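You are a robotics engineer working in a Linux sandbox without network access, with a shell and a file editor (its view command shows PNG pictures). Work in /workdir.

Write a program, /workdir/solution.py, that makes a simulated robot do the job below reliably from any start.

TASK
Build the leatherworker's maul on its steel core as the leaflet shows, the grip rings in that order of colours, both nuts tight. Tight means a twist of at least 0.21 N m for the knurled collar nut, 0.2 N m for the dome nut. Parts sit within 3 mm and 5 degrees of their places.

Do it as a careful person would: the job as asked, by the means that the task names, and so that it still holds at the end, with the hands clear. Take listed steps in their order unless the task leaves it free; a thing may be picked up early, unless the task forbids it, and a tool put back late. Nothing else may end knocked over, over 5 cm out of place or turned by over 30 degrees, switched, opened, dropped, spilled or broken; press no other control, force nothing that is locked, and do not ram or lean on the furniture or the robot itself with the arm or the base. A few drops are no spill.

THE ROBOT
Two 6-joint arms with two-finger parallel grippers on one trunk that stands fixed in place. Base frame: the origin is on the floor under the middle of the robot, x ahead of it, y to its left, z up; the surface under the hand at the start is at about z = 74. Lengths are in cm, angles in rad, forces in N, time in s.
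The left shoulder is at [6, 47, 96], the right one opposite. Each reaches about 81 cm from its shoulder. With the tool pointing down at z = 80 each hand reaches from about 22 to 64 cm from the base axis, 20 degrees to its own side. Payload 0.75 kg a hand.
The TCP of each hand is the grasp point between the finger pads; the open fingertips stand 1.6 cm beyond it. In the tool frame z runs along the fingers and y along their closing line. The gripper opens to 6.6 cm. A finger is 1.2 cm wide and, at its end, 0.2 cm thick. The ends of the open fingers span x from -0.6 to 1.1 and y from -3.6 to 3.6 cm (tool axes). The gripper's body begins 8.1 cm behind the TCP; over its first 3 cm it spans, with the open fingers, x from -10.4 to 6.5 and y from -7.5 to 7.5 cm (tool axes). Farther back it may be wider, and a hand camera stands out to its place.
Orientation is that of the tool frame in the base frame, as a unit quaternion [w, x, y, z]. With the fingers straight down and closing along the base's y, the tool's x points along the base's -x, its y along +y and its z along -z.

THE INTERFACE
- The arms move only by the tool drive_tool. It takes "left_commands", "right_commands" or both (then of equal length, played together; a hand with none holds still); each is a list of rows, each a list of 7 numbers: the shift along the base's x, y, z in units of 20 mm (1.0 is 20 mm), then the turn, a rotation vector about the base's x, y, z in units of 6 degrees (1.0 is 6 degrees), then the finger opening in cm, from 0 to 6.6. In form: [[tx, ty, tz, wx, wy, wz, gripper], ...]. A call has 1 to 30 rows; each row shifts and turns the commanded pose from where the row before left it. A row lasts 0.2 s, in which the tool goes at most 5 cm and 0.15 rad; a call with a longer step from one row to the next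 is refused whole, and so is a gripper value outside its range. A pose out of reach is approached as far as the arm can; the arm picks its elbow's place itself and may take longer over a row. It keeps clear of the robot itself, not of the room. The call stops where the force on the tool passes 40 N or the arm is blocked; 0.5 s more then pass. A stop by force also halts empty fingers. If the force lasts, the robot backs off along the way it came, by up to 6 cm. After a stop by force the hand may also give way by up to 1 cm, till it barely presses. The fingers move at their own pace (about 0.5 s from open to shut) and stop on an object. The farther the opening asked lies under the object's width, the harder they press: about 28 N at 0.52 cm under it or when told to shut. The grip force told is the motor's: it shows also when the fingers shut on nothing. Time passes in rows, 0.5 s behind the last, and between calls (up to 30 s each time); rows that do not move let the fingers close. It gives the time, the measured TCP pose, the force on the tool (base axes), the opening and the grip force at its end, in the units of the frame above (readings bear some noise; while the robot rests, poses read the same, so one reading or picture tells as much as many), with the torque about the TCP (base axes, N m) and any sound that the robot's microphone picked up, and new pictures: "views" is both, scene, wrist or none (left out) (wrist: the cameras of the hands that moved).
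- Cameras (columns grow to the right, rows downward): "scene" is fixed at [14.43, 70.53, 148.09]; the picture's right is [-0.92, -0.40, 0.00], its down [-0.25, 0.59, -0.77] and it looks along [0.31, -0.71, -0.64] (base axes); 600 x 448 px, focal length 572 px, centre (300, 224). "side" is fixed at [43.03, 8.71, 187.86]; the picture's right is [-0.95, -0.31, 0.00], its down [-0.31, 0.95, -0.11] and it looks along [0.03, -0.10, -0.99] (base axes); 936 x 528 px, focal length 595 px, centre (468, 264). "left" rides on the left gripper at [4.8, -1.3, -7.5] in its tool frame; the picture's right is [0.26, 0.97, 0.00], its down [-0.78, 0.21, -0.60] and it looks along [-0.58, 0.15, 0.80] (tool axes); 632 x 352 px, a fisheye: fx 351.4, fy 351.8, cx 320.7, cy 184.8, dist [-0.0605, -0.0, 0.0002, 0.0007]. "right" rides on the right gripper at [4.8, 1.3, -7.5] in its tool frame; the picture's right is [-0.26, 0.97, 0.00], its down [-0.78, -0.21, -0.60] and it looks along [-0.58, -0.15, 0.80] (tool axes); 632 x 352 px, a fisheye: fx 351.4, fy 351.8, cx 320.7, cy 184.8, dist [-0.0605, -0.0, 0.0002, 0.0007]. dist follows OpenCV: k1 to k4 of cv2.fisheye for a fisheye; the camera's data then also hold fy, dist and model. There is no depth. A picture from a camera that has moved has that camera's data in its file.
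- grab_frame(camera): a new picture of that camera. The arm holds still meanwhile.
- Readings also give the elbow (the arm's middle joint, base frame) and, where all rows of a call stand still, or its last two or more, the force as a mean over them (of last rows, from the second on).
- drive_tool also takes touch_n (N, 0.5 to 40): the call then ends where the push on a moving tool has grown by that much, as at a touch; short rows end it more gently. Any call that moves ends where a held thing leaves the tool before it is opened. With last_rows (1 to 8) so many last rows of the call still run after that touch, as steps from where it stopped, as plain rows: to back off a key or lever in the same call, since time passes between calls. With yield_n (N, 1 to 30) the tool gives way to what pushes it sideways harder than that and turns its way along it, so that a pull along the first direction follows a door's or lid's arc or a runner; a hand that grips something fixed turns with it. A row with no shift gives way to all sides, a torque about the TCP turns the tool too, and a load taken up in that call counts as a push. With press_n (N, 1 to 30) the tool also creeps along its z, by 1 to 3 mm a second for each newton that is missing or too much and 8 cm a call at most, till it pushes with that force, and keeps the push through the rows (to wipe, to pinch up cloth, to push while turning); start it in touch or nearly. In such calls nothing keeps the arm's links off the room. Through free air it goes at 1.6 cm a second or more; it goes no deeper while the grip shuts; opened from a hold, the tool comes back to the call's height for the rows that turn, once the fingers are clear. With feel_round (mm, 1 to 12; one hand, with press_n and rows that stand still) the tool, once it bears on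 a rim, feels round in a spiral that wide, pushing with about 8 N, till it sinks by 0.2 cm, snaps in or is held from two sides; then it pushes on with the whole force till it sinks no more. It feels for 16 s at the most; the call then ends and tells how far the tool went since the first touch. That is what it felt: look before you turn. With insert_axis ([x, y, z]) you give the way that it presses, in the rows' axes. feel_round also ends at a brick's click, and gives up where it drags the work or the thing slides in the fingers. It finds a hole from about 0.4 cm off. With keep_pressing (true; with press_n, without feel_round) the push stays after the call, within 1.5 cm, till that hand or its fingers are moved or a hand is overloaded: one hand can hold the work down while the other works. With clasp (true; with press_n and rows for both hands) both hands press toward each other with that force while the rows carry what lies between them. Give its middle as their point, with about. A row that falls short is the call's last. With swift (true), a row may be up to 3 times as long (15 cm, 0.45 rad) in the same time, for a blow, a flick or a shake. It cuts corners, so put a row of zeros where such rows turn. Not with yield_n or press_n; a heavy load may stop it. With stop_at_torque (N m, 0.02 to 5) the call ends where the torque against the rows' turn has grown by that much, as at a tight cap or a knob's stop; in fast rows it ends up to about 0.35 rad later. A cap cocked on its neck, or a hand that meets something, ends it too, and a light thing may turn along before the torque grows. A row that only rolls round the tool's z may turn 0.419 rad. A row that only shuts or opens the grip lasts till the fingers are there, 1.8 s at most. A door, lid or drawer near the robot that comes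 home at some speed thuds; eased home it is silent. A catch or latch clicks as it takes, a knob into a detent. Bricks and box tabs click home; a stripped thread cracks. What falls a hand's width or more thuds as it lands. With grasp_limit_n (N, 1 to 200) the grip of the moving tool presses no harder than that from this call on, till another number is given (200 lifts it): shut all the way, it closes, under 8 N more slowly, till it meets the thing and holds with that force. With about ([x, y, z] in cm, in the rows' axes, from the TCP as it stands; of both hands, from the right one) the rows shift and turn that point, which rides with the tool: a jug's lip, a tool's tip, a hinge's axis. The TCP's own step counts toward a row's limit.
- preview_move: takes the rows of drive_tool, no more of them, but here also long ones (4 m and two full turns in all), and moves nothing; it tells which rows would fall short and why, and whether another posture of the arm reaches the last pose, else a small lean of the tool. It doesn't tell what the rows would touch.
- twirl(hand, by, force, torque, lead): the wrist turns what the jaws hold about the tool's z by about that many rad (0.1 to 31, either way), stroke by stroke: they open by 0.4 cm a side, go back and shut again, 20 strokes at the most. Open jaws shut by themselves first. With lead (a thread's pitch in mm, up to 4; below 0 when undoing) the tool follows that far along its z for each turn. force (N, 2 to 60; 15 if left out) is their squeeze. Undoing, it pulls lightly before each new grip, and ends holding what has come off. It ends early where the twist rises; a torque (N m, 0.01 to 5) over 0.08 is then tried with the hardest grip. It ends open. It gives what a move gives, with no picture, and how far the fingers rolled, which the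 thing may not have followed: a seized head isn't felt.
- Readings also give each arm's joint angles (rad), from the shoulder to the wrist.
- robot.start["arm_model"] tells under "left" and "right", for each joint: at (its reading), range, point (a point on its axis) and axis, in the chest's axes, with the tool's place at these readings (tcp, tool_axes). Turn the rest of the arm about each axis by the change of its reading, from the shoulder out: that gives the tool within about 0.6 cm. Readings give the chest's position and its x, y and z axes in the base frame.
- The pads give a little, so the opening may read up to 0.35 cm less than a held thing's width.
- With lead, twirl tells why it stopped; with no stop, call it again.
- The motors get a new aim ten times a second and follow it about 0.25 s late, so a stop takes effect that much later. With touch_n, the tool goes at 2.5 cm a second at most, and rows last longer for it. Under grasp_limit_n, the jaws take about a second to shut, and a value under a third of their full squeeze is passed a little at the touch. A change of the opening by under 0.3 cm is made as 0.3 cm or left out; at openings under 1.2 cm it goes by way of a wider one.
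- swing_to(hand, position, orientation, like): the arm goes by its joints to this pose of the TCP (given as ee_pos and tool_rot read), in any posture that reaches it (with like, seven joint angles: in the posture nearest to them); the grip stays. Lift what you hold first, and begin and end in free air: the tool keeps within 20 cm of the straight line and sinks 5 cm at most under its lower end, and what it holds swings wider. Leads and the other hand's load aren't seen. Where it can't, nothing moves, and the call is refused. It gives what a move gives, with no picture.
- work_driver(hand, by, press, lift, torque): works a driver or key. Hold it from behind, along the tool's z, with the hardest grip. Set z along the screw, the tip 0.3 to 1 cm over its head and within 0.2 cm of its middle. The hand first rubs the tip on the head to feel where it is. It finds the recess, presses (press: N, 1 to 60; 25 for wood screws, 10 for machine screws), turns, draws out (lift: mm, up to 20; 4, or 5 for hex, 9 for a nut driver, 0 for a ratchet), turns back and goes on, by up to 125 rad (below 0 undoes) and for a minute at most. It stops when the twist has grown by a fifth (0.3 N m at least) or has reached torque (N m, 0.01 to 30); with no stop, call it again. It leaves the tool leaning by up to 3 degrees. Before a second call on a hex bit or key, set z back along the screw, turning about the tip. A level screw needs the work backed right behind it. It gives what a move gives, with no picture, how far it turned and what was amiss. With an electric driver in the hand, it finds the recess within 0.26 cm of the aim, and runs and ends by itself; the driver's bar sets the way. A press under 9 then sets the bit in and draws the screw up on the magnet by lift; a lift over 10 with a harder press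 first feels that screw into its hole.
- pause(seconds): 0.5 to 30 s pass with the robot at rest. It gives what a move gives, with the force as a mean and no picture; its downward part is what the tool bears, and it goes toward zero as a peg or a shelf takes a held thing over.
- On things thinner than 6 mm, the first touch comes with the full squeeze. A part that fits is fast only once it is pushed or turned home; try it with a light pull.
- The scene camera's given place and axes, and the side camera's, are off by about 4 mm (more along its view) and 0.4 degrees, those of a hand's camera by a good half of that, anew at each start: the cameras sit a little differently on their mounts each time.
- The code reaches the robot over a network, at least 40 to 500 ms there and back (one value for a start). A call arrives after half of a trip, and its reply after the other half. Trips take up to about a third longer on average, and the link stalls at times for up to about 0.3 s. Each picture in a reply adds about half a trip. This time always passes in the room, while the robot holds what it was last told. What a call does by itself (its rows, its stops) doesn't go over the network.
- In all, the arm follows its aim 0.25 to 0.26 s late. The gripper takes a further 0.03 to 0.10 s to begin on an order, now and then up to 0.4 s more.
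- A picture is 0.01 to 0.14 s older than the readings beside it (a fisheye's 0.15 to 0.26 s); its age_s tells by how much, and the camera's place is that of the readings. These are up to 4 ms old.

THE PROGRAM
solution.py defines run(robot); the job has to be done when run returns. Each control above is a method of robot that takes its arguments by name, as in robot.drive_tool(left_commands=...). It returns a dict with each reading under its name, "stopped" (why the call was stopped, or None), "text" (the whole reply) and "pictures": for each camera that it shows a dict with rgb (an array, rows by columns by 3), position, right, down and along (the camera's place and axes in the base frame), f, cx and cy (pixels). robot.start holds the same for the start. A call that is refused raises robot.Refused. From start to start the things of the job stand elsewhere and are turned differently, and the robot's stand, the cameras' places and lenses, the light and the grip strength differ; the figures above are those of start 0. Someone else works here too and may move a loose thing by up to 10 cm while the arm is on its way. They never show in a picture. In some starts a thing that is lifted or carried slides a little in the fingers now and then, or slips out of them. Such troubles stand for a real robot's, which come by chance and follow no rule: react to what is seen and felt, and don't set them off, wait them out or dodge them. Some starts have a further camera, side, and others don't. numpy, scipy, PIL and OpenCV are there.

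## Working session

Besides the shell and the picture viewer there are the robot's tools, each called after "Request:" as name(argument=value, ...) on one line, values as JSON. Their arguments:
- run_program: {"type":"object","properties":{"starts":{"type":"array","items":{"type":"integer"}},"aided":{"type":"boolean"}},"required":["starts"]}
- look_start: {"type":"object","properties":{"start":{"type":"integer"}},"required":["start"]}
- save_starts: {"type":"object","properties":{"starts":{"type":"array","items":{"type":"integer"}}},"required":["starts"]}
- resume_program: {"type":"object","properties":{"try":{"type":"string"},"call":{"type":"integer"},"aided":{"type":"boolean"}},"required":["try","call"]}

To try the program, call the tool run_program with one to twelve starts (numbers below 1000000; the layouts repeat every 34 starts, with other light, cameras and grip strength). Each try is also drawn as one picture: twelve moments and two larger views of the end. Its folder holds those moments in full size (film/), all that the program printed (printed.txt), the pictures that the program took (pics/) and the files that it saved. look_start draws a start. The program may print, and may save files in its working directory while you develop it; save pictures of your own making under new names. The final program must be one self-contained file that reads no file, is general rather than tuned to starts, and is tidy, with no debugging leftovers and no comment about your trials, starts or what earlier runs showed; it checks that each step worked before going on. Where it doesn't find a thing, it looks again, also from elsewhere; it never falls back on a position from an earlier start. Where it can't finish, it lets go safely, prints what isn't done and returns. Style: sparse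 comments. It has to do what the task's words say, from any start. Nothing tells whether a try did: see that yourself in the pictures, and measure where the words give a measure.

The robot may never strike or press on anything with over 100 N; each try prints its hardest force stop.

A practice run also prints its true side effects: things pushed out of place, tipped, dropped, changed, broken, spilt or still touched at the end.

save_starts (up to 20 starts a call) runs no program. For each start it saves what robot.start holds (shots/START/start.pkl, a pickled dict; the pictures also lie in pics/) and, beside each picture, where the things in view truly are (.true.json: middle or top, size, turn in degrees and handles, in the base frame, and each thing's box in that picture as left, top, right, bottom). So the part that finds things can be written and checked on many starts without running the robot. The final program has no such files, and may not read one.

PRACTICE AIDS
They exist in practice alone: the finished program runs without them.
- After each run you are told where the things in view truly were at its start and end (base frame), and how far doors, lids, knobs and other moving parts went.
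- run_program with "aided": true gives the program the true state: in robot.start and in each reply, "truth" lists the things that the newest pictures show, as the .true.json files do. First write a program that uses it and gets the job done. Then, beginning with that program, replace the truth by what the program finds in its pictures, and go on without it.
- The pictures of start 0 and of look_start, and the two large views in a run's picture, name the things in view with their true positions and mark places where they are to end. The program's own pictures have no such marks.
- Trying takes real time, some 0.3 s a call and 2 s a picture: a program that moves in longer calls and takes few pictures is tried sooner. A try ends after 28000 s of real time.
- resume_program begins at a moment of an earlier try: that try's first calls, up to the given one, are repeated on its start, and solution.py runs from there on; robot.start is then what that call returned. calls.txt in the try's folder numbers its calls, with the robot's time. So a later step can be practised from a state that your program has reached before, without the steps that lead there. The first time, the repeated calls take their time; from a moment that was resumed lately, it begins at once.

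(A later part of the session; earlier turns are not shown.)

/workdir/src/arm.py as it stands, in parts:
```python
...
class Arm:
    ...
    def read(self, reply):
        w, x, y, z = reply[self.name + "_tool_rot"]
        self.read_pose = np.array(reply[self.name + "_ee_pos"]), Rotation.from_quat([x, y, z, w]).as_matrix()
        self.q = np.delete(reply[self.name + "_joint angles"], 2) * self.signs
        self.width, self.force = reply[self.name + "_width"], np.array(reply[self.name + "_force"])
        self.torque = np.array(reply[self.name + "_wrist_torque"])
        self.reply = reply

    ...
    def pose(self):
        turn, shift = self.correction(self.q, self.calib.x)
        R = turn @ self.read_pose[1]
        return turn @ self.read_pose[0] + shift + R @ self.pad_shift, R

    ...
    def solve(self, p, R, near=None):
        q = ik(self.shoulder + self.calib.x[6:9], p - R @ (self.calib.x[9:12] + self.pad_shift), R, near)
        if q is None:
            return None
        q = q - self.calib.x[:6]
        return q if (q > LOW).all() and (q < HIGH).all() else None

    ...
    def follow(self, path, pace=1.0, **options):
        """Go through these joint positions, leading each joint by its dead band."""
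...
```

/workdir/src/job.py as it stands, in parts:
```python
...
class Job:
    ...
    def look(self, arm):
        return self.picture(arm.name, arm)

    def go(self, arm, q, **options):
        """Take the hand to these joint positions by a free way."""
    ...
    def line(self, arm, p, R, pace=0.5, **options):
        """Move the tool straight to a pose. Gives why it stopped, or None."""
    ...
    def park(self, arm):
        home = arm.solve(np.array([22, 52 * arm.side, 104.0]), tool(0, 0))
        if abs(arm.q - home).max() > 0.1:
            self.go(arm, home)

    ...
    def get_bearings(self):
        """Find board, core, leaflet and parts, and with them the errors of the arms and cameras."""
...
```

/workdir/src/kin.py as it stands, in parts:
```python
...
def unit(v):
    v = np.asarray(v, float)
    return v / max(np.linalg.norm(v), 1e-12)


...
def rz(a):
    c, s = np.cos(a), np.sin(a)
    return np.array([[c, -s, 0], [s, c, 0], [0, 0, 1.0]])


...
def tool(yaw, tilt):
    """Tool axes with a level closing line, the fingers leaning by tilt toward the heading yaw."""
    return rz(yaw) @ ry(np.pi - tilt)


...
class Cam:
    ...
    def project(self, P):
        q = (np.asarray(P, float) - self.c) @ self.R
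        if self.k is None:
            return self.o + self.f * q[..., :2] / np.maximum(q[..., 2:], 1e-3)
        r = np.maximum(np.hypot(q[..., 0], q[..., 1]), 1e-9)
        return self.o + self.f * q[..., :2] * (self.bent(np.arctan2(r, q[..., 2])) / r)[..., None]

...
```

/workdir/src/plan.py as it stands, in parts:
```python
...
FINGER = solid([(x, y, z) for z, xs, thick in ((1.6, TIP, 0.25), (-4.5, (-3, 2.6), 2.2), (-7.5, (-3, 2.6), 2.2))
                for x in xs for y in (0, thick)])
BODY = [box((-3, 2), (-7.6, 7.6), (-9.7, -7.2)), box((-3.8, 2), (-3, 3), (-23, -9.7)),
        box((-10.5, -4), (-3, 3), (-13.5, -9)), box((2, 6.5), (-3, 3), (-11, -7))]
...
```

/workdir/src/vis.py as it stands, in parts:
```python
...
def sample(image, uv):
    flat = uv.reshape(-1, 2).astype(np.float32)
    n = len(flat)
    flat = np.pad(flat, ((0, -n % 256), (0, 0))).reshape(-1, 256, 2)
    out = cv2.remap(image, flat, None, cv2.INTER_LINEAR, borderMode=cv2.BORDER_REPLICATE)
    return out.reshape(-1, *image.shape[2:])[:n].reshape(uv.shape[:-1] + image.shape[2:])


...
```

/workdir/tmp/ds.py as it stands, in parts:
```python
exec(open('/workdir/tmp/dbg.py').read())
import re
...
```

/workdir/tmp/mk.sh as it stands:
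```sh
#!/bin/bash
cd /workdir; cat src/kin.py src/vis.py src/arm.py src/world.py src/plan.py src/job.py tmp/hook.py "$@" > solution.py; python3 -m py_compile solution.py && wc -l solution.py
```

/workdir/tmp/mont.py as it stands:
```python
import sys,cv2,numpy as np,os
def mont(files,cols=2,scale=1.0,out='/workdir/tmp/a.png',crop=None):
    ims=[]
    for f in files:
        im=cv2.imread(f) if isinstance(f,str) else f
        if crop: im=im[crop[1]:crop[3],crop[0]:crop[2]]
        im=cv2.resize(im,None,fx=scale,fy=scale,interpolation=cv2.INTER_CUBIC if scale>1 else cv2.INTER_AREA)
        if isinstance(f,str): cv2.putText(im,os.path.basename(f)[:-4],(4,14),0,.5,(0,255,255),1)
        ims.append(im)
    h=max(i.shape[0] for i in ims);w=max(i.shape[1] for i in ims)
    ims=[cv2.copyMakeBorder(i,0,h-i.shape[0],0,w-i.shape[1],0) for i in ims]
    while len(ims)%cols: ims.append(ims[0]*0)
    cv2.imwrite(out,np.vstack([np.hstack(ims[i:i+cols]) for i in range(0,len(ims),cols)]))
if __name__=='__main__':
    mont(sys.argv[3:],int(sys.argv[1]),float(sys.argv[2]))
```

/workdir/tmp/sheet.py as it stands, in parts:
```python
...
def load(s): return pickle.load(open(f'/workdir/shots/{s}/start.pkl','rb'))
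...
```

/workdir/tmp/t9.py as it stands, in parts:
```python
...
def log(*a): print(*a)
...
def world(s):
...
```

```bash
cd /workdir; cat > tmp/exp9.py <<'EOF'

def run(robot):
    job = Job(robot)
    try:
        job.get_bearings()
        left, right = job.arms
        job.park(right); job.park(left)
        P = np.array([37, -4, 106.]); out = []
        L = tool(-0.62, 1.0); cam = P - L @ unit([-0.62, 0.15, 0.77]) * 30
        R0 = tool(1.0, 1.35)
        job.go(right, right.solve(P + 9 * R0[:, 2], R0))
        ql = left.solve(cam - L @ [4.8, -1.3, -7.5], L); log(ql, cam)
        job.go(left, ql, still=2)
        for width, rolls in ((4.6, range(-165, 166, 22)), (0, range(165, -166, -30))):
            right.grip = width
            for roll in rolls:
                R = R0 @ rz(np.radians(roll)); q = right.solve(P + 9 * R[:, 2], R, right.q)
                if q is None: continue
                right.follow([q], still=2)
                v = job.look(left)
                out.append((v.rgb, v.cam.pic, v.cam.R, v.cam.c, right.pose(), right.width))
        pickle.dump(out, open('hand.pkl', 'wb'))
    except Exception:
        log(traceback.format_exc())
EOF
python3 - <<'EOF'
exec(open('/workdir/tmp/t9.py').read().split("if __name__")[0])
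W,(left,right)=world(21)
P = np.array([37, -4, 106.])
L = tool(-0.62, 1.0); cam = P - L @ unit([-0.62, 0.15, 0.77]) * 30
print(cam,cam - L @ [4.8, -1.3, -7.5],left.solve(cam - L @ [4.8, -1.3, -7.5], L))
R0 = tool(1.0, 1.35);print(P+9*R0[:,2],right.solve(P + 9 * R0[:, 2], R0))
EOF
tmp/mk.sh tmp/exp9.py
```

```text
[ 10.38   9.47 102.83] [ 18.39   5.36 102.82] [-1.61 -0.04  2.05  1.17  0.87 -1.68]
[ 41.74   3.39 104.03] [ 0.93  0.34  1.71 -0.25 -0.27  0.23]
1656 solution.py
```

```bash
cd /workdir; sed -i 's/\[37, -4, 106.\]/[41, -4, 108.]/; s/0.77\]) \* 30/0.77]) * 27/' tmp/exp9.py; tmp/mk.sh tmp/exp9.py
```

```text
1656 solution.py
```

Request:
run_program(starts=[21], aided=true)

```text
start 21: the program ran to its end; ended at 184 s after 104 calls; force stops 0; side effects: none; picture: runs/015_start21/film.png
truly, at the start (base frame, cm): maul head middle [62.0, -4.6, 78.5], turned -134.0 degrees; head plate middle [52.5, -27.3, 75.6], turned 22.0 degrees; leather grip ring middle [40.8, -30.0, 75.7], turned 172.0 degrees; leather grip ring middle [46.0, 21.5, 75.7], turned -150.0 degrees; leather grip ring middle [37.1, -22.1, 74.5], turned -4.0 degrees; leather grip ring middle [58.0, 20.7, 75.7], turned 0.0 degrees; leather grip ring middle [44.4, 5.6, 75.7], turned -2.0 degrees; leather grip ring middle [39.7, -38.1, 75.7], turned 169.0 degrees; leather grip ring middle [41.8, 14.8, 75.7], turned -35.0 degrees; leather grip ring middle [40.9, -7.3, 75.7], turned 139.0 degrees; leather grip ring middle [53.6, 9.2, 75.7], turned 11.0 degrees; brass pommel middle [64.6, -41.0, 75.6], turned -76.0 degrees; knurled collar nut middle [52.9, -7.1, 75.9], turned -101.0 degrees; dome nut middle [60.0, -19.6, 76.2], turned -90.0 degrees; maul core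 middle [51.0, -13.5, 86.0], turned -90.0 degrees; maul board middle [53.0, -13.5, 74.9], turned -90.0 degrees
truly, at the end (base frame, cm): maul head middle [62.0, -4.6, 78.5], turned -134.0 degrees; head plate middle [52.5, -27.3, 75.6], turned 22.0 degrees; leather grip ring middle [40.8, -30.0, 75.7], turned 172.0 degrees; leather grip ring middle [46.0, 21.5, 75.7], turned -150.0 degrees; leather grip ring middle [37.1, -22.1, 74.5], turned -4.0 degrees; leather grip ring middle [58.0, 20.7, 75.7], turned 0.0 degrees; leather grip ring middle [44.4, 5.6, 75.7], turned -2.0 degrees; leather grip ring middle [39.7, -38.1, 75.7], turned 169.0 degrees; leather grip ring middle [41.8, 14.8, 75.7], turned -35.0 degrees; leather grip ring middle [40.9, -7.3, 75.7], turned 139.0 degrees; leather grip ring middle [53.6, 9.2, 75.7], turned 11.0 degrees; brass pommel middle [64.6, -41.0, 75.6], turned -76.0 degrees; knurled collar nut middle [52.9, -7.1, 75.9], turned -101.0 degrees; dome nut middle [60.0, -19.6, 76.2], turned -90.0 degrees; maul core middle [51.0, -13.5, 86.0], turned -90.0 degrees; maul board middle [53.0, -13.5, 74.9], turned -90.0 degrees
truly, parts that move: brown mailer right inner wall turns from 90 (shut) to 0 (open) degrees: 0 at the start, 0 to 0 on the way, 0 at the end
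```

```bash
cd /workdir; tail -3 runs/015_start21/log.txt; cat > tmp/u5.py <<'EOF'
exec(open('/workdir/tmp/dbg.py').read())
D=pickle.load(open('runs/015_start21/hand.pkl','rb'));ims=[]
for rgb,pic,R,c,(p,T),w in D:
    cam=Cam(pic,R,c);im=cv2.resize(rgb[:,:,::-1],None,fx=2,fy=2,interpolation=cv2.INTER_CUBIC)
    im=(255*(im/255.)**.6).astype(np.uint8)
    tips=FINGER[0]+[0,w/2,0]
    for pts in [tips,tips*[1,-1,1]]+[b[0] for b in BODY]:
        uv=(cam.project(p+pts@T.T)*2).astype(np.int32);cv2.polylines(im,[cv2.convexHull(uv)],True,(0,0,255),1)
    u=(cam.project(p-8*T[:,2])*2).astype(int);im=cv2.copyMakeBorder(im,400,400,400,400,0)[u[1]+100:u[1]+700,u[0]+100:u[0]+700].copy()
    cv2.putText(im,'w%.1f'%w,(5,20),0,.6,(0,255,255));ims.append(im)
print(len(ims));mont(ims[1:16:2]+ims[18:26:2],4,.8)
EOF
python3 tmp/u5.py
```

```text
      T [ 24.85   3.85 105.3 ] [('ring', [40.9, -7.3, 75.7], 0, 139.0), ('ring', [44.4, 5.6, 75.7], 0, -2.0)]
      T [ 24.85   3.85 105.3 ] [('ring', [40.9, -7.3, 75.7], 0, 139.0), ('ring', [44.4, 5.6, 75.7], 0, -2.0)]
      T [ 24.85   3.85 105.3 ] [('ring', [40.9, -7.3, 75.7], 0, 139.0), ('ring', [44.4, 5.6, 75.7], 0, -2.0)]
26
```

View /workdir/tmp/a.png

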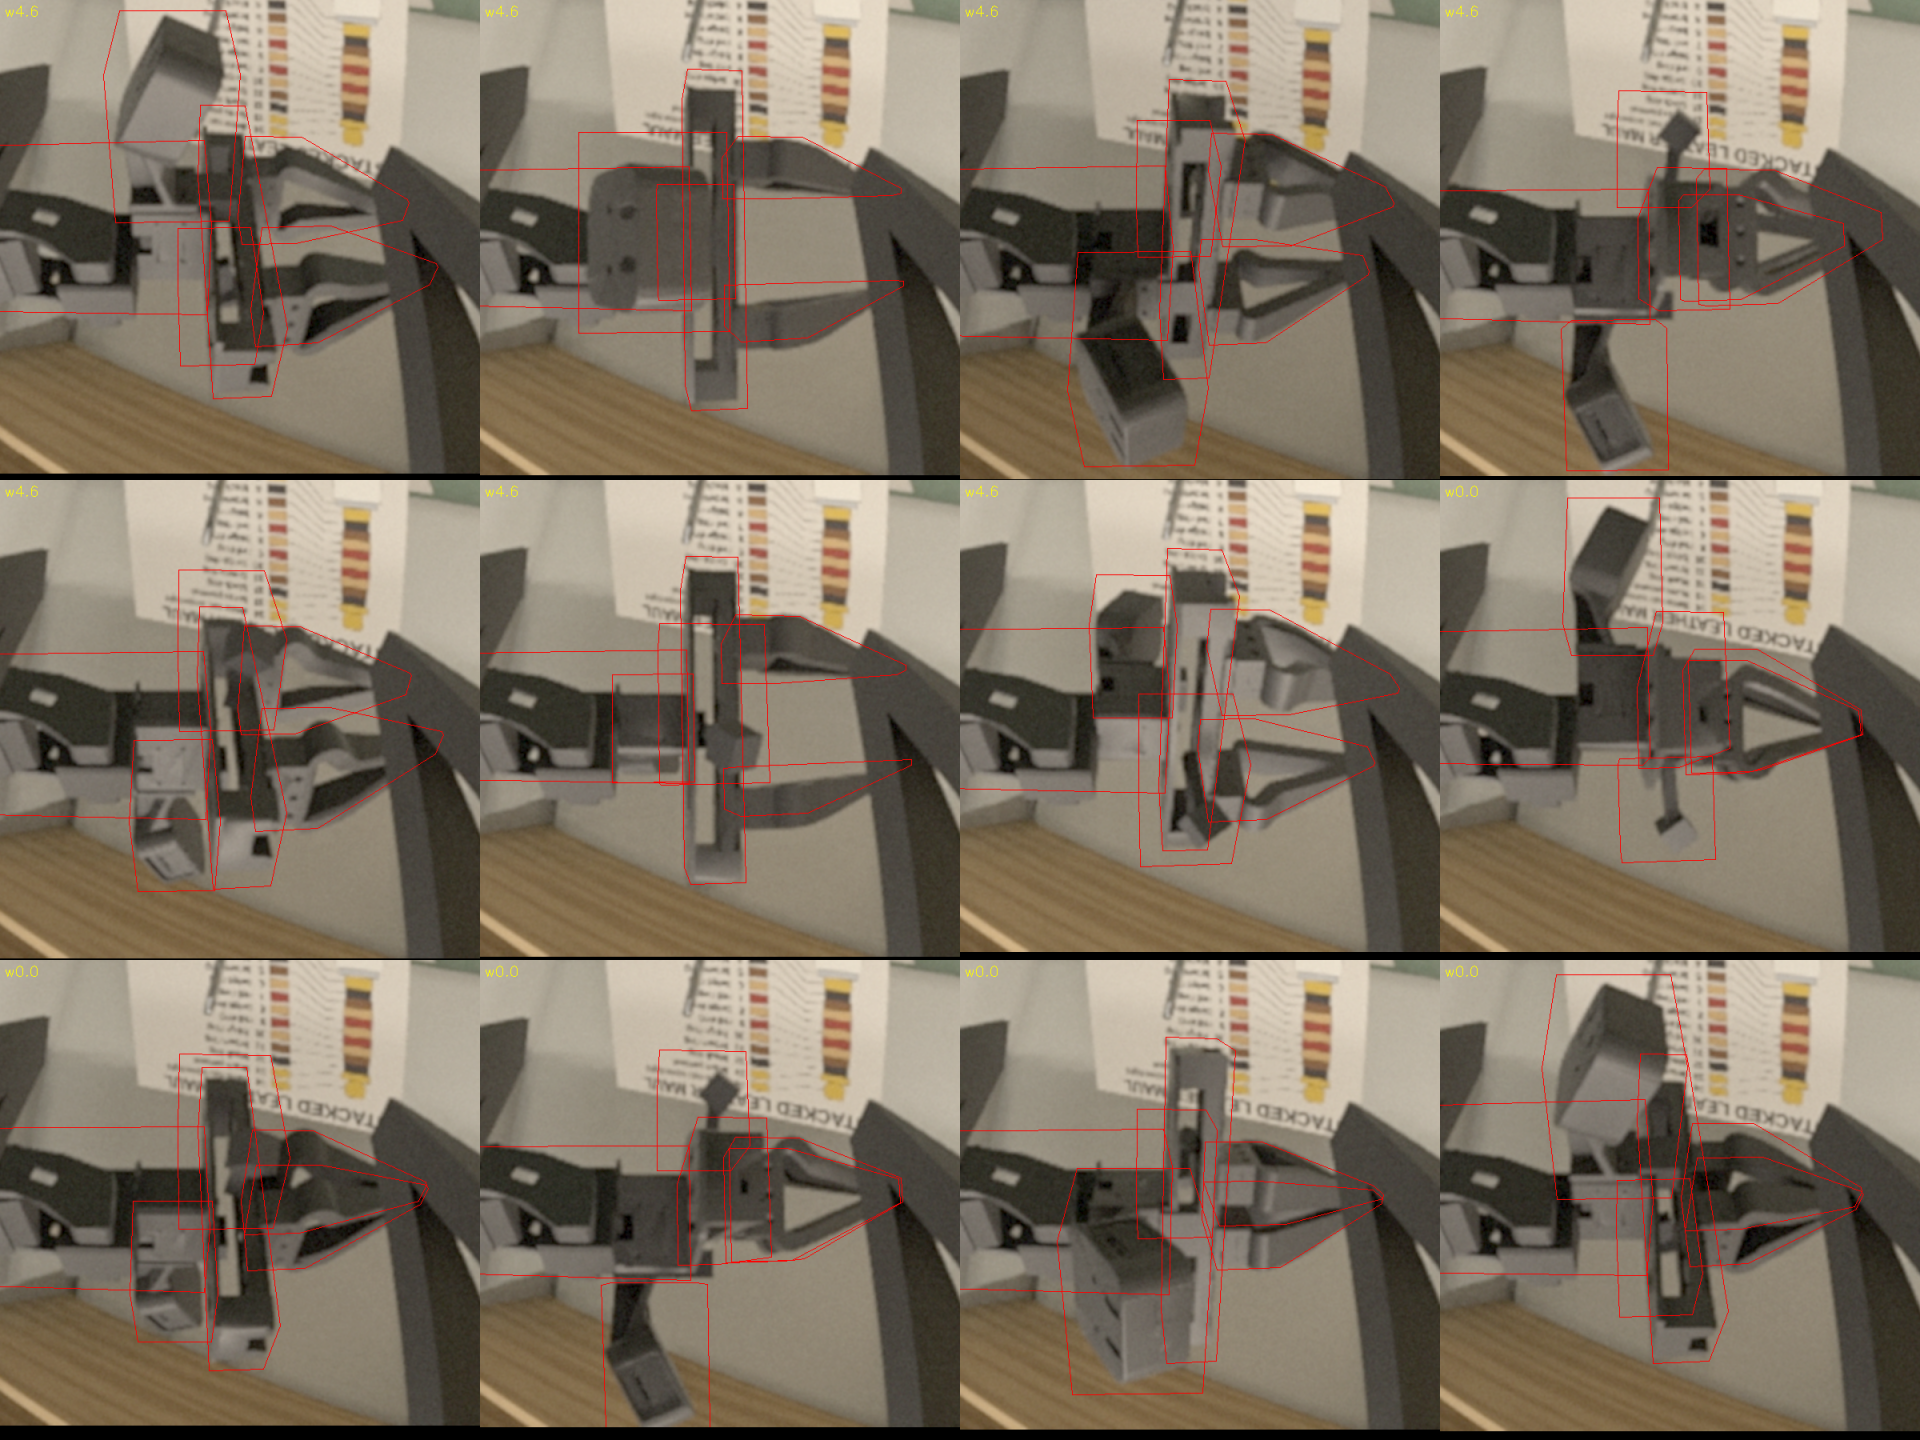

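```bash
cd /workdir; cat > tmp/u6.py <<'EOF'
exec(open('/workdir/tmp/dbg.py').read())
D=pickle.load(open('runs/015_start21/hand.pkl','rb'));ims=[]
dirs=np.array([unit((d[3]-d[4][0]+9*d[4][1][:,2])@d[4][1]) for d in D])
def ortho(k,ax,level):
    rgb,pic,R,c,(p,T),w=D[k];cam=Cam(pic,R,c);s=30
    z,t=np.meshgrid(np.arange(-24,3,1/s),np.arange(-12,9,1/s));L=np.zeros(z.shape+(3,));L[...,2]=z;L[...,1-ax]=t;L[...,ax]=level
    im=sample(rgb,cam.project(p+L@T.T))[:,:,::-1];im=(255*(im/255.)**.6).astype(np.uint8).copy()
    for a in range(-24,3):
        if a%2==0: cv2.line(im,((a+24)*s,0),((a+24)*s,999),(0,0,255) if a%10==0 else (255,120,0),1);cv2.putText(im,str(a),((a+24)*s+2,12),0,.45,(0,255,255))
    for a in range(-12,9):
        if a%2==0: cv2.line(im,(0,(a+12)*s),(999,(a+12)*s),(0,0,255) if a%10==0 else (255,120,0),1);cv2.putText(im,str(a),(2,(a+12)*s-2),0,.45,(0,255,255))
    cv2.putText(im,'%s=%.1f cam %s w%.1f'%('xy'[ax],level,((c-p)@T).round(1),w),(30,40),0,.6,(0,255,255));return im
mont([ortho(dirs[:,0].argmax(),0,1.5),ortho(dirs[:,0].argmin(),0,-8),ortho(dirs[:,1].argmax(),1,1.5),ortho(dirs[:,1].argmin(),1,0)],2,1)
EOF
python3 tmp/u6.py
```

```text
(no output)
```

View /workdir/tmp/a.png

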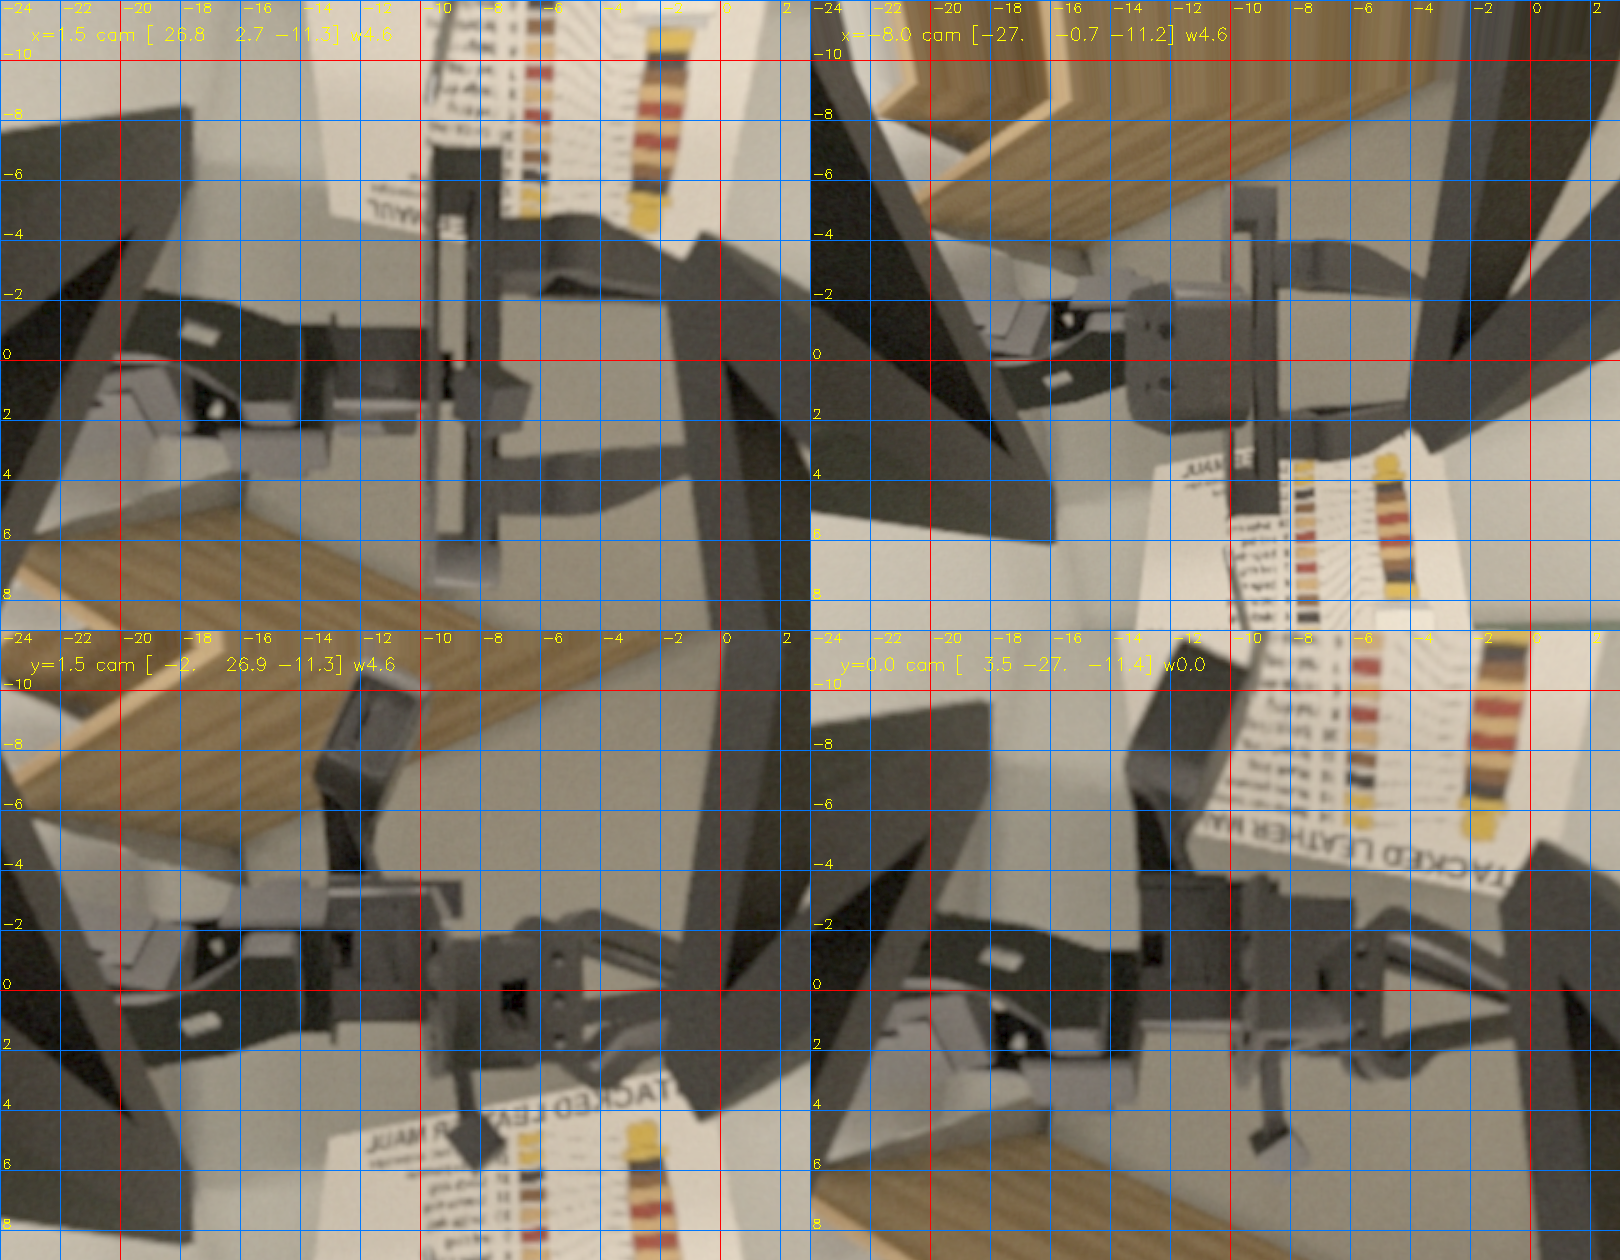

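```bash
cd /workdir; wc -l src/*.py; cat src/kin.py src/arm.py
```

```text
  216 src/arm.py
  414 src/job.py
  109 src/kin.py
  294 src/plan.py
  269 src/vis.py
  296 src/world.py
 1598 total
import numpy as np
import cv2
from scipy.spatial import ConvexHull
from scipy.spatial.transform import Rotation

UP = np.array([0.0, 0.0, 1.0])
OPEN = 6.6


def unit(v):
    v = np.asarray(v, float)
    return v / max(np.linalg.norm(v), 1e-12)


def rot(v):
    return cv2.Rodrigues(np.asarray(v, float))[0]


def rotvec(R):
    return Rotation.from_matrix(R).as_rotvec()


def rz(a):
    c, s = np.cos(a), np.sin(a)
    return np.array([[c, -s, 0], [s, c, 0], [0, 0, 1.0]])


def ry(a):
    c, s = np.cos(a), np.sin(a)
    return np.array([[c, 0, s], [0, 1.0, 0], [-s, 0, c]])


def tool(yaw, tilt):
    """Tool axes with a level closing line, the fingers leaning by tilt toward the heading yaw."""
    return rz(yaw) @ ry(np.pi - tilt)


def wrap(a):
    return (a + np.pi) % (2 * np.pi) - np.pi


UPPER, ELBOW_OFFSET, FOREARM, HAND = 30.0, 6.0, 30.0, 20.0
LOW = np.array([-3.05, -1.81, 0.035, -3.05, -1.83, -3.05])
HIGH = np.array([3.05, 1.22, 3.10, 3.05, 2.19, 3.05])


def fk(shoulder, q):
    """TCP and tool axes; q is in the right arm's sense of turning."""
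    A = rz(q[0]) @ ry(q[1])
    B = A @ ry(q[2])
    R = B @ rz(q[3]) @ ry(q[4]) @ rz(q[5])
    return shoulder + A @ [ELBOW_OFFSET, 0, UPPER] + B[:, 2] * FOREARM + R[:, 2] * HAND, R


def ik(shoulder, p, R, near=None):
    w = p - R[:, 2] * HAND - shoulder
    r, d, a = np.hypot(w[0], w[1]), np.linalg.norm(w), np.hypot(UPPER, ELBOW_OFFSET)
    c = (d * d - a * a - FOREARM ** 2) / (2 * a * FOREARM)
    if abs(c) >= 1:
        return None
    bend, crook = np.arccos(c), np.arctan2(ELBOW_OFFSET, UPPER)
    q0 = np.arctan2(w[1], w[0])
    q1 = np.arctan2(r, w[2]) - np.arctan2(FOREARM * np.sin(bend), a + FOREARM * c) - crook
    q2 = bend + crook
    M = (rz(q0) @ ry(q1 + q2)).T @ R
    q4 = np.arccos(np.clip(M[2, 2], -1, 1))
    q3, q5 = np.arctan2(M[1, 2], M[0, 2]), np.arctan2(M[2, 1], -M[2, 0])
    both = [np.array([q0, q1, q2, q3, q4, q5]),
            np.array([q0, q1, q2, wrap(q3 + np.pi), -q4, wrap(q5 + np.pi)])]
    return min(both, key=lambda q: abs(q[3] - (0 if near is None else near[3])))


class Cam:
    def __init__(self, pic, R=None, c=None):
        self.pic = pic
        self.R = np.c_[pic["right"], pic["down"], pic["along"]] if R is None else R
        if R is None:
            u, _, vt = np.linalg.svd(self.R)
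            self.R = u @ vt
        self.c = np.array(pic["position"], float) if c is None else c
        self.k = pic["dist"] if pic.get("model") == "fisheye" else None
        self.f = np.array([pic["f"], pic.get("fy", pic["f"])])
        self.o = np.array([pic["cx"], pic["cy"]])

    def bent(self, t):
        t2 = t * t
        return t * (1 + t2 * (self.k[0] + t2 * (self.k[1] + t2 * (self.k[2] + t2 * self.k[3]))))

    def project(self, P):
        q = (np.asarray(P, float) - self.c) @ self.R
        if self.k is None:
            return self.o + self.f * q[..., :2] / np.maximum(q[..., 2:], 1e-3)
        r = np.maximum(np.hypot(q[..., 0], q[..., 1]), 1e-9)
        return self.o + self.f * q[..., :2] * (self.bent(np.arctan2(r, q[..., 2])) / r)[..., None]

    def ray(self, uv):
        m = (np.asarray(uv, float) - self.o) / self.f
        r = np.maximum(np.linalg.norm(m, axis=-1, keepdims=True), 1e-9)
        if self.k is None:
            t = np.arctan(r)
        else:
            t = r.copy()
            for _ in range(6):
                t += r - self.bent(t)
        return np.concatenate([m / r * np.sin(t), np.cos(t)], axis=-1) @ self.R.T

    def on_level(self, uv, z):
        d = self.ray(uv)
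        return self.c + d * ((z - self.c[2]) / d[..., 2:])


class Trouble(Exception):
    """Something that ends the job."""


class Mishap(Trouble):
    """Something that another attempt may mend."""


def jacobian(q):
    """Joint axes and, for each, the TCP's motion per radian."""
    A = rz(q[0]) @ ry(q[1])
    B = A @ ry(q[2])
    C = B @ rz(q[3]) @ ry(q[4])
    elbow = A @ [ELBOW_OFFSET, 0, UPPER]
    wrist = elbow + B[:, 2] * FOREARM
    axes = np.array([UP, A[:, 1], A[:, 1], B[:, 2], C[:, 1], C[:, 2]])
    points = np.array([0 * UP, 0 * UP, elbow, wrist, wrist, wrist])
    return np.vstack([np.cross(axes, wrist + C[:, 2] * HAND - points).T, axes.T])


def gravity(q, load):
    """Rough weight torque on the shoulder and the elbow, N m."""
    upper = ELBOW_OFFSET * np.cos(q[1]) + UPPER * np.sin(q[1])
    fore = FOREARM * np.sin(q[1] + q[2])
    hand = (ry(q[1] + q[2]) @ rz(q[3]) @ ry(q[4]))[0, 2]
    elbow = 0.75 * fore / 2 + 0.85 * (fore + 9 * hand) + load * (fore + HAND * hand)
    return 0.0981 * np.array([0, elbow + (2.1 + load) * upper, elbow, 0, 0, 0])


TOUCH, BEARING = 18, 7
PACE = np.array([0.1, 0.1, 0.12, 0.25, 0.2, 0.25])


class Arm:
    """One arm, driven in joint space against its dead bands.

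    calib holds what the pictures tell of its errors: joint offsets, base shift, hand shift, camera turn.
    The servo model (dead band of each joint, band and sag per N m, place of the commanded pose) is a Kalman filter.
    """

    def __init__(self, robot, name):
        self.robot, self.name = robot, name
        self.side = 1 if name == "left" else -1
        self.signs = np.array([-self.side, 1, 1, -self.side, 1, -self.side])
        self.shoulder = np.round(robot.start["chest position"], 1) + robot.start["arm_model"][name]["point"][1]
        self.calib = Block(np.zeros(15), [0.02] * 3 + [0.05] * 3 + [0.6] * 6 + [0.005] * 3)
        self.pad_shift, self.load, self.grip, self.held, self.white = np.zeros(3), 0.0, OPEN, None, WHITE
        self.read(robot.start)
        self.aim = self.read_pose
        self.q_aim, self.heading = self.q.copy(), np.zeros(6)
        self.servo = np.array([3, 10, 8, 4, 4.5, 3.5, 1.4, 3.4, 2.4]) * 1e-3
        self.cov = np.diag(np.r_[[0.8] * 3, [0.02] * 3, np.array([1.5, 3, 3, 1.5, 1.5, 2, 0.5, 0.7, 0.7]) * 1e-3] ** 2)

    def read(self, reply):
        w, x, y, z = reply[self.name + "_tool_rot"]
        self.read_pose = np.array(reply[self.name + "_ee_pos"]), Rotation.from_quat([x, y, z, w]).as_matrix()
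        self.q = np.delete(reply[self.name + "_joint angles"], 2) * self.signs
        self.width, self.force = reply[self.name + "_width"], np.array(reply[self.name + "_force"])
        self.torque = np.array(reply[self.name + "_wrist_torque"])
        self.reply = reply

    def correction(self, q, calib):
        """The turn and shift that take what is read to ride on the hand to where it truly is."""
        p0, R0 = fk(self.shoulder, q)
        p1, R1 = fk(self.shoulder + calib[6:9], q + calib[:6])
        turn = R1 @ R0.T
        return turn, p1 + R1 @ calib[9:12] - turn @ p0

    def pose(self):
        turn, shift = self.correction(self.q, self.calib.x)
        R = turn @ self.read_pose[1]
        return turn @ self.read_pose[0] + shift + R @ self.pad_shift, R

    def forward(self, q):
        p, R = fk(self.shoulder + self.calib.x[6:9], q + self.calib.x[:6])
        return p + R @ (self.calib.x[9:12] + self.pad_shift), R

    def solve(self, p, R, near=None):
        q = ik(self.shoulder + self.calib.x[6:9], p - R @ (self.calib.x[9:12] + self.pad_shift), R, near)
        if q is None:
            return None
        q = q - self.calib.x[:6]
        return q if (q > LOW).all() and (q < HIGH).all() else None

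    def lag_terms(self, q, heading):
        g = gravity(q, self.load)
        terms = np.zeros((6, 9))
        terms[:, :6] = -np.diag(heading)
        terms[1, 6], terms[1, 7], terms[2, 8] = -heading[1] * abs(g[1]), g[1], g[2]
        return terms

    def lead(self, q, heading):
        """The joint command that brings the joints to q when they last moved that way."""
        return q - self.lag_terms(q, heading) @ self.servo

    def learn(self, moved):
        J = jacobian(self.q_aim)
        J[3:] = self.aim[1].T @ J[3:]
        terms = self.lag_terms(self.q, self.heading)
        error = self.q - self.q_aim - terms @ self.servo
        self.cov += np.diag(np.r_[[0.01] * 3, [2e-4] * 3, [5e-5] * 9] ** 2)
        if not moved.any():
            return
        H = np.c_[np.linalg.pinv(J, 1e-4), terms][moved]
        S = H @ self.cov @ H.T + np.eye(moved.sum()) * 0.003 ** 2
        error = error[moved]
        S *= max(1, error @ np.linalg.solve(S, error) / (4 * moved.sum()))
        gain = self.cov @ H.T @ np.linalg.inv(S)
        self.cov -= gain @ H @ self.cov
        x = gain @ error
        self.servo += x[6:]
        self.set_aim(self.aim[0] + x[:3], self.aim[1] @ rot(x[3:6]))

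    def set_aim(self, p, R):
        q = ik(self.shoulder, p, R, self.q_aim)
        self.aim, self.q_aim = (p, R), self.q_aim if q is None else q

    def send(self, commands, free=True, still=1, **options):
        """Play joint commands as rows. Gives why the call stopped, or None."""
        rows, (p, R), q = [], self.aim, self.q_aim
        for q in commands:
            (p0, R0), (p, R) = (p, R), fk(self.shoulder, q)
            shift, turn = p - p0, rotvec(R @ R0.T)
            count = int(max(np.linalg.norm(shift) / 4.5, np.linalg.norm(turn) / 0.145) / (1 + 2 * ("swift" in options))) + 1
            rows += [[*(shift / 2 / count), *(np.degrees(turn) / 6 / count), self.grip]] * count
        rows += [[0] * 6 + [self.grip]] * still
        before = self.q
        for k in range(0, len(rows), 30):
            part = [[float(v) for v in row] for row in rows[k:k + 30]]
            self.read(self.robot.drive_tool(**{self.name + "_commands": part}, **options))
            if self.reply["stopped"]:
                self.q_aim = self.q
                self.set_aim(*self.read_pose)
                self.cov[:6], self.cov[:, :6] = 0, 0
                self.cov[:6, :6] = np.diag([0.5] * 3 + [0.015] * 3) ** 2
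                return self.reply["stopped"]
        self.aim, self.q_aim = (p, R), q
        if free:
            self.learn(self.driven & (abs(self.q - before) > 0.004))
        return None

    def follow(self, path, pace=1.0, **options):
        """Go through these joint positions, leading each joint by its dead band."""
        commands, q, run = [], self.q, np.zeros(6)
        for goal in path:
            distance = np.linalg.norm(fk(0, goal)[0] - fk(0, q)[0])
            count = int(max(abs((goal - q) / PACE).max(), distance / 3.5) / pace) + 1
            step = (goal - q) / count
            for k in range(count):
                heading = np.where(abs(step) > 3e-4, np.sign(step), self.heading)
                run = np.where(heading == self.heading, run, 0) + abs(step)
                self.heading = heading
                commands.append(self.lead(q + step * (k + 1), heading))
            q = goal
        self.driven = run > 0.012
        return self.send(commands, **options)

    def nudge(self, dq, **options):
        """Turn the joints by a little; those asked for next to nothing stay stuck where they are."""
        active = abs(dq) > 5e-4
        self.heading = np.where(active, np.sign(dq), self.heading)
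        onward, anew = self.q_aim + dq, self.lead(self.q + dq, 0.75 * self.heading)
        goal = np.where((onward - anew) * self.heading > 0, onward, anew)
        self.driven = active
        return self.send([np.where(active, goal, self.q_aim)], **options)

    def settle(self, p, R, tolerance=(0.1, 0.1, 0.1), angle=0.02, tries=8, **options):
        """Creep up on a pose until it is met within the tolerances."""
        scale = np.r_[tolerance, [angle] * 3]
        for k in range(tries + 1):
            at, axes = self.pose()
            error = np.r_[p - at, rotvec(R @ axes.T)] / scale
            if max(np.linalg.norm(error[:2]), abs(error[2]), np.linalg.norm(error[3:])) < 1:
                return True
            if k == tries or options and self.force[2] > BEARING:
                break
            J = jacobian(self.q) / scale[:, None]
            cost = np.diag([150, 250, 200, 40, 40, 40]) * 0.5
            dq = np.linalg.lstsq(np.vstack([J, cost]), np.r_[error, np.zeros(6)], rcond=None)[0]
            if self.nudge(dq, **options):
                break
        return False

    def set_grip(self, width, **options):
        self.grip = float(np.clip(width, 0, OPEN))
        return self.send([], free=False, **options)

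    def camera(self, told, q, calib):
        turn, shift = self.correction(q, calib)
        return turn @ told.R @ rot(calib[12:]), turn @ told.c + shift

    def find_pads(self, views):
        """The fingertips' true place before the camera, from their corners in pictures of the open hand."""
        light, cam = np.exp(np.max([v.light for v in views], 0)), views[-1].cam
        p, R = self.pose()
        corners = p + ([0.9, 0, 1.42] + np.outer([-0.5, 0.5], [0, self.width, 0])) @ R.T
        steps, seen = np.arange(-48, 48, 0.25), []
        for corner, uv in zip(corners, cam.project(corners)):
            down, inward = cam.project(corner + 0.1 * np.array([R[:, 0], unit(corners.mean(0) - corner)])) - uv
            patch = uv + np.stack(np.meshgrid(steps, steps), -1)
            shade = sample(light, patch)
            dark = shade < np.percentile(shade, 4) + 0.2
            label = cv2.connectedComponents(dark.astype(np.uint8))[1]
            finger = patch[label == np.bincount(label[dark]).argmax()]
            ahead = finger @ unit(unit(down) + 0.5 * unit(inward))
            seen.append(finger[ahead > ahead.max() - 0.5].mean(0))
        shift = np.zeros(3)
        for _ in range(3):
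            A = slopes(cam, np.repeat(corners + shift, 2, 0), np.tile(np.eye(2), (2, 1)))
            miss = (seen - cam.project(corners + shift)).ravel()
            shift += np.linalg.lstsq(A, miss, rcond=None)[0]
        found = abs(miss).max() < 6 and np.linalg.norm(shift) < 1.8
        self.pad_shift = self.pad_shift + found * shift @ R
        return found
```

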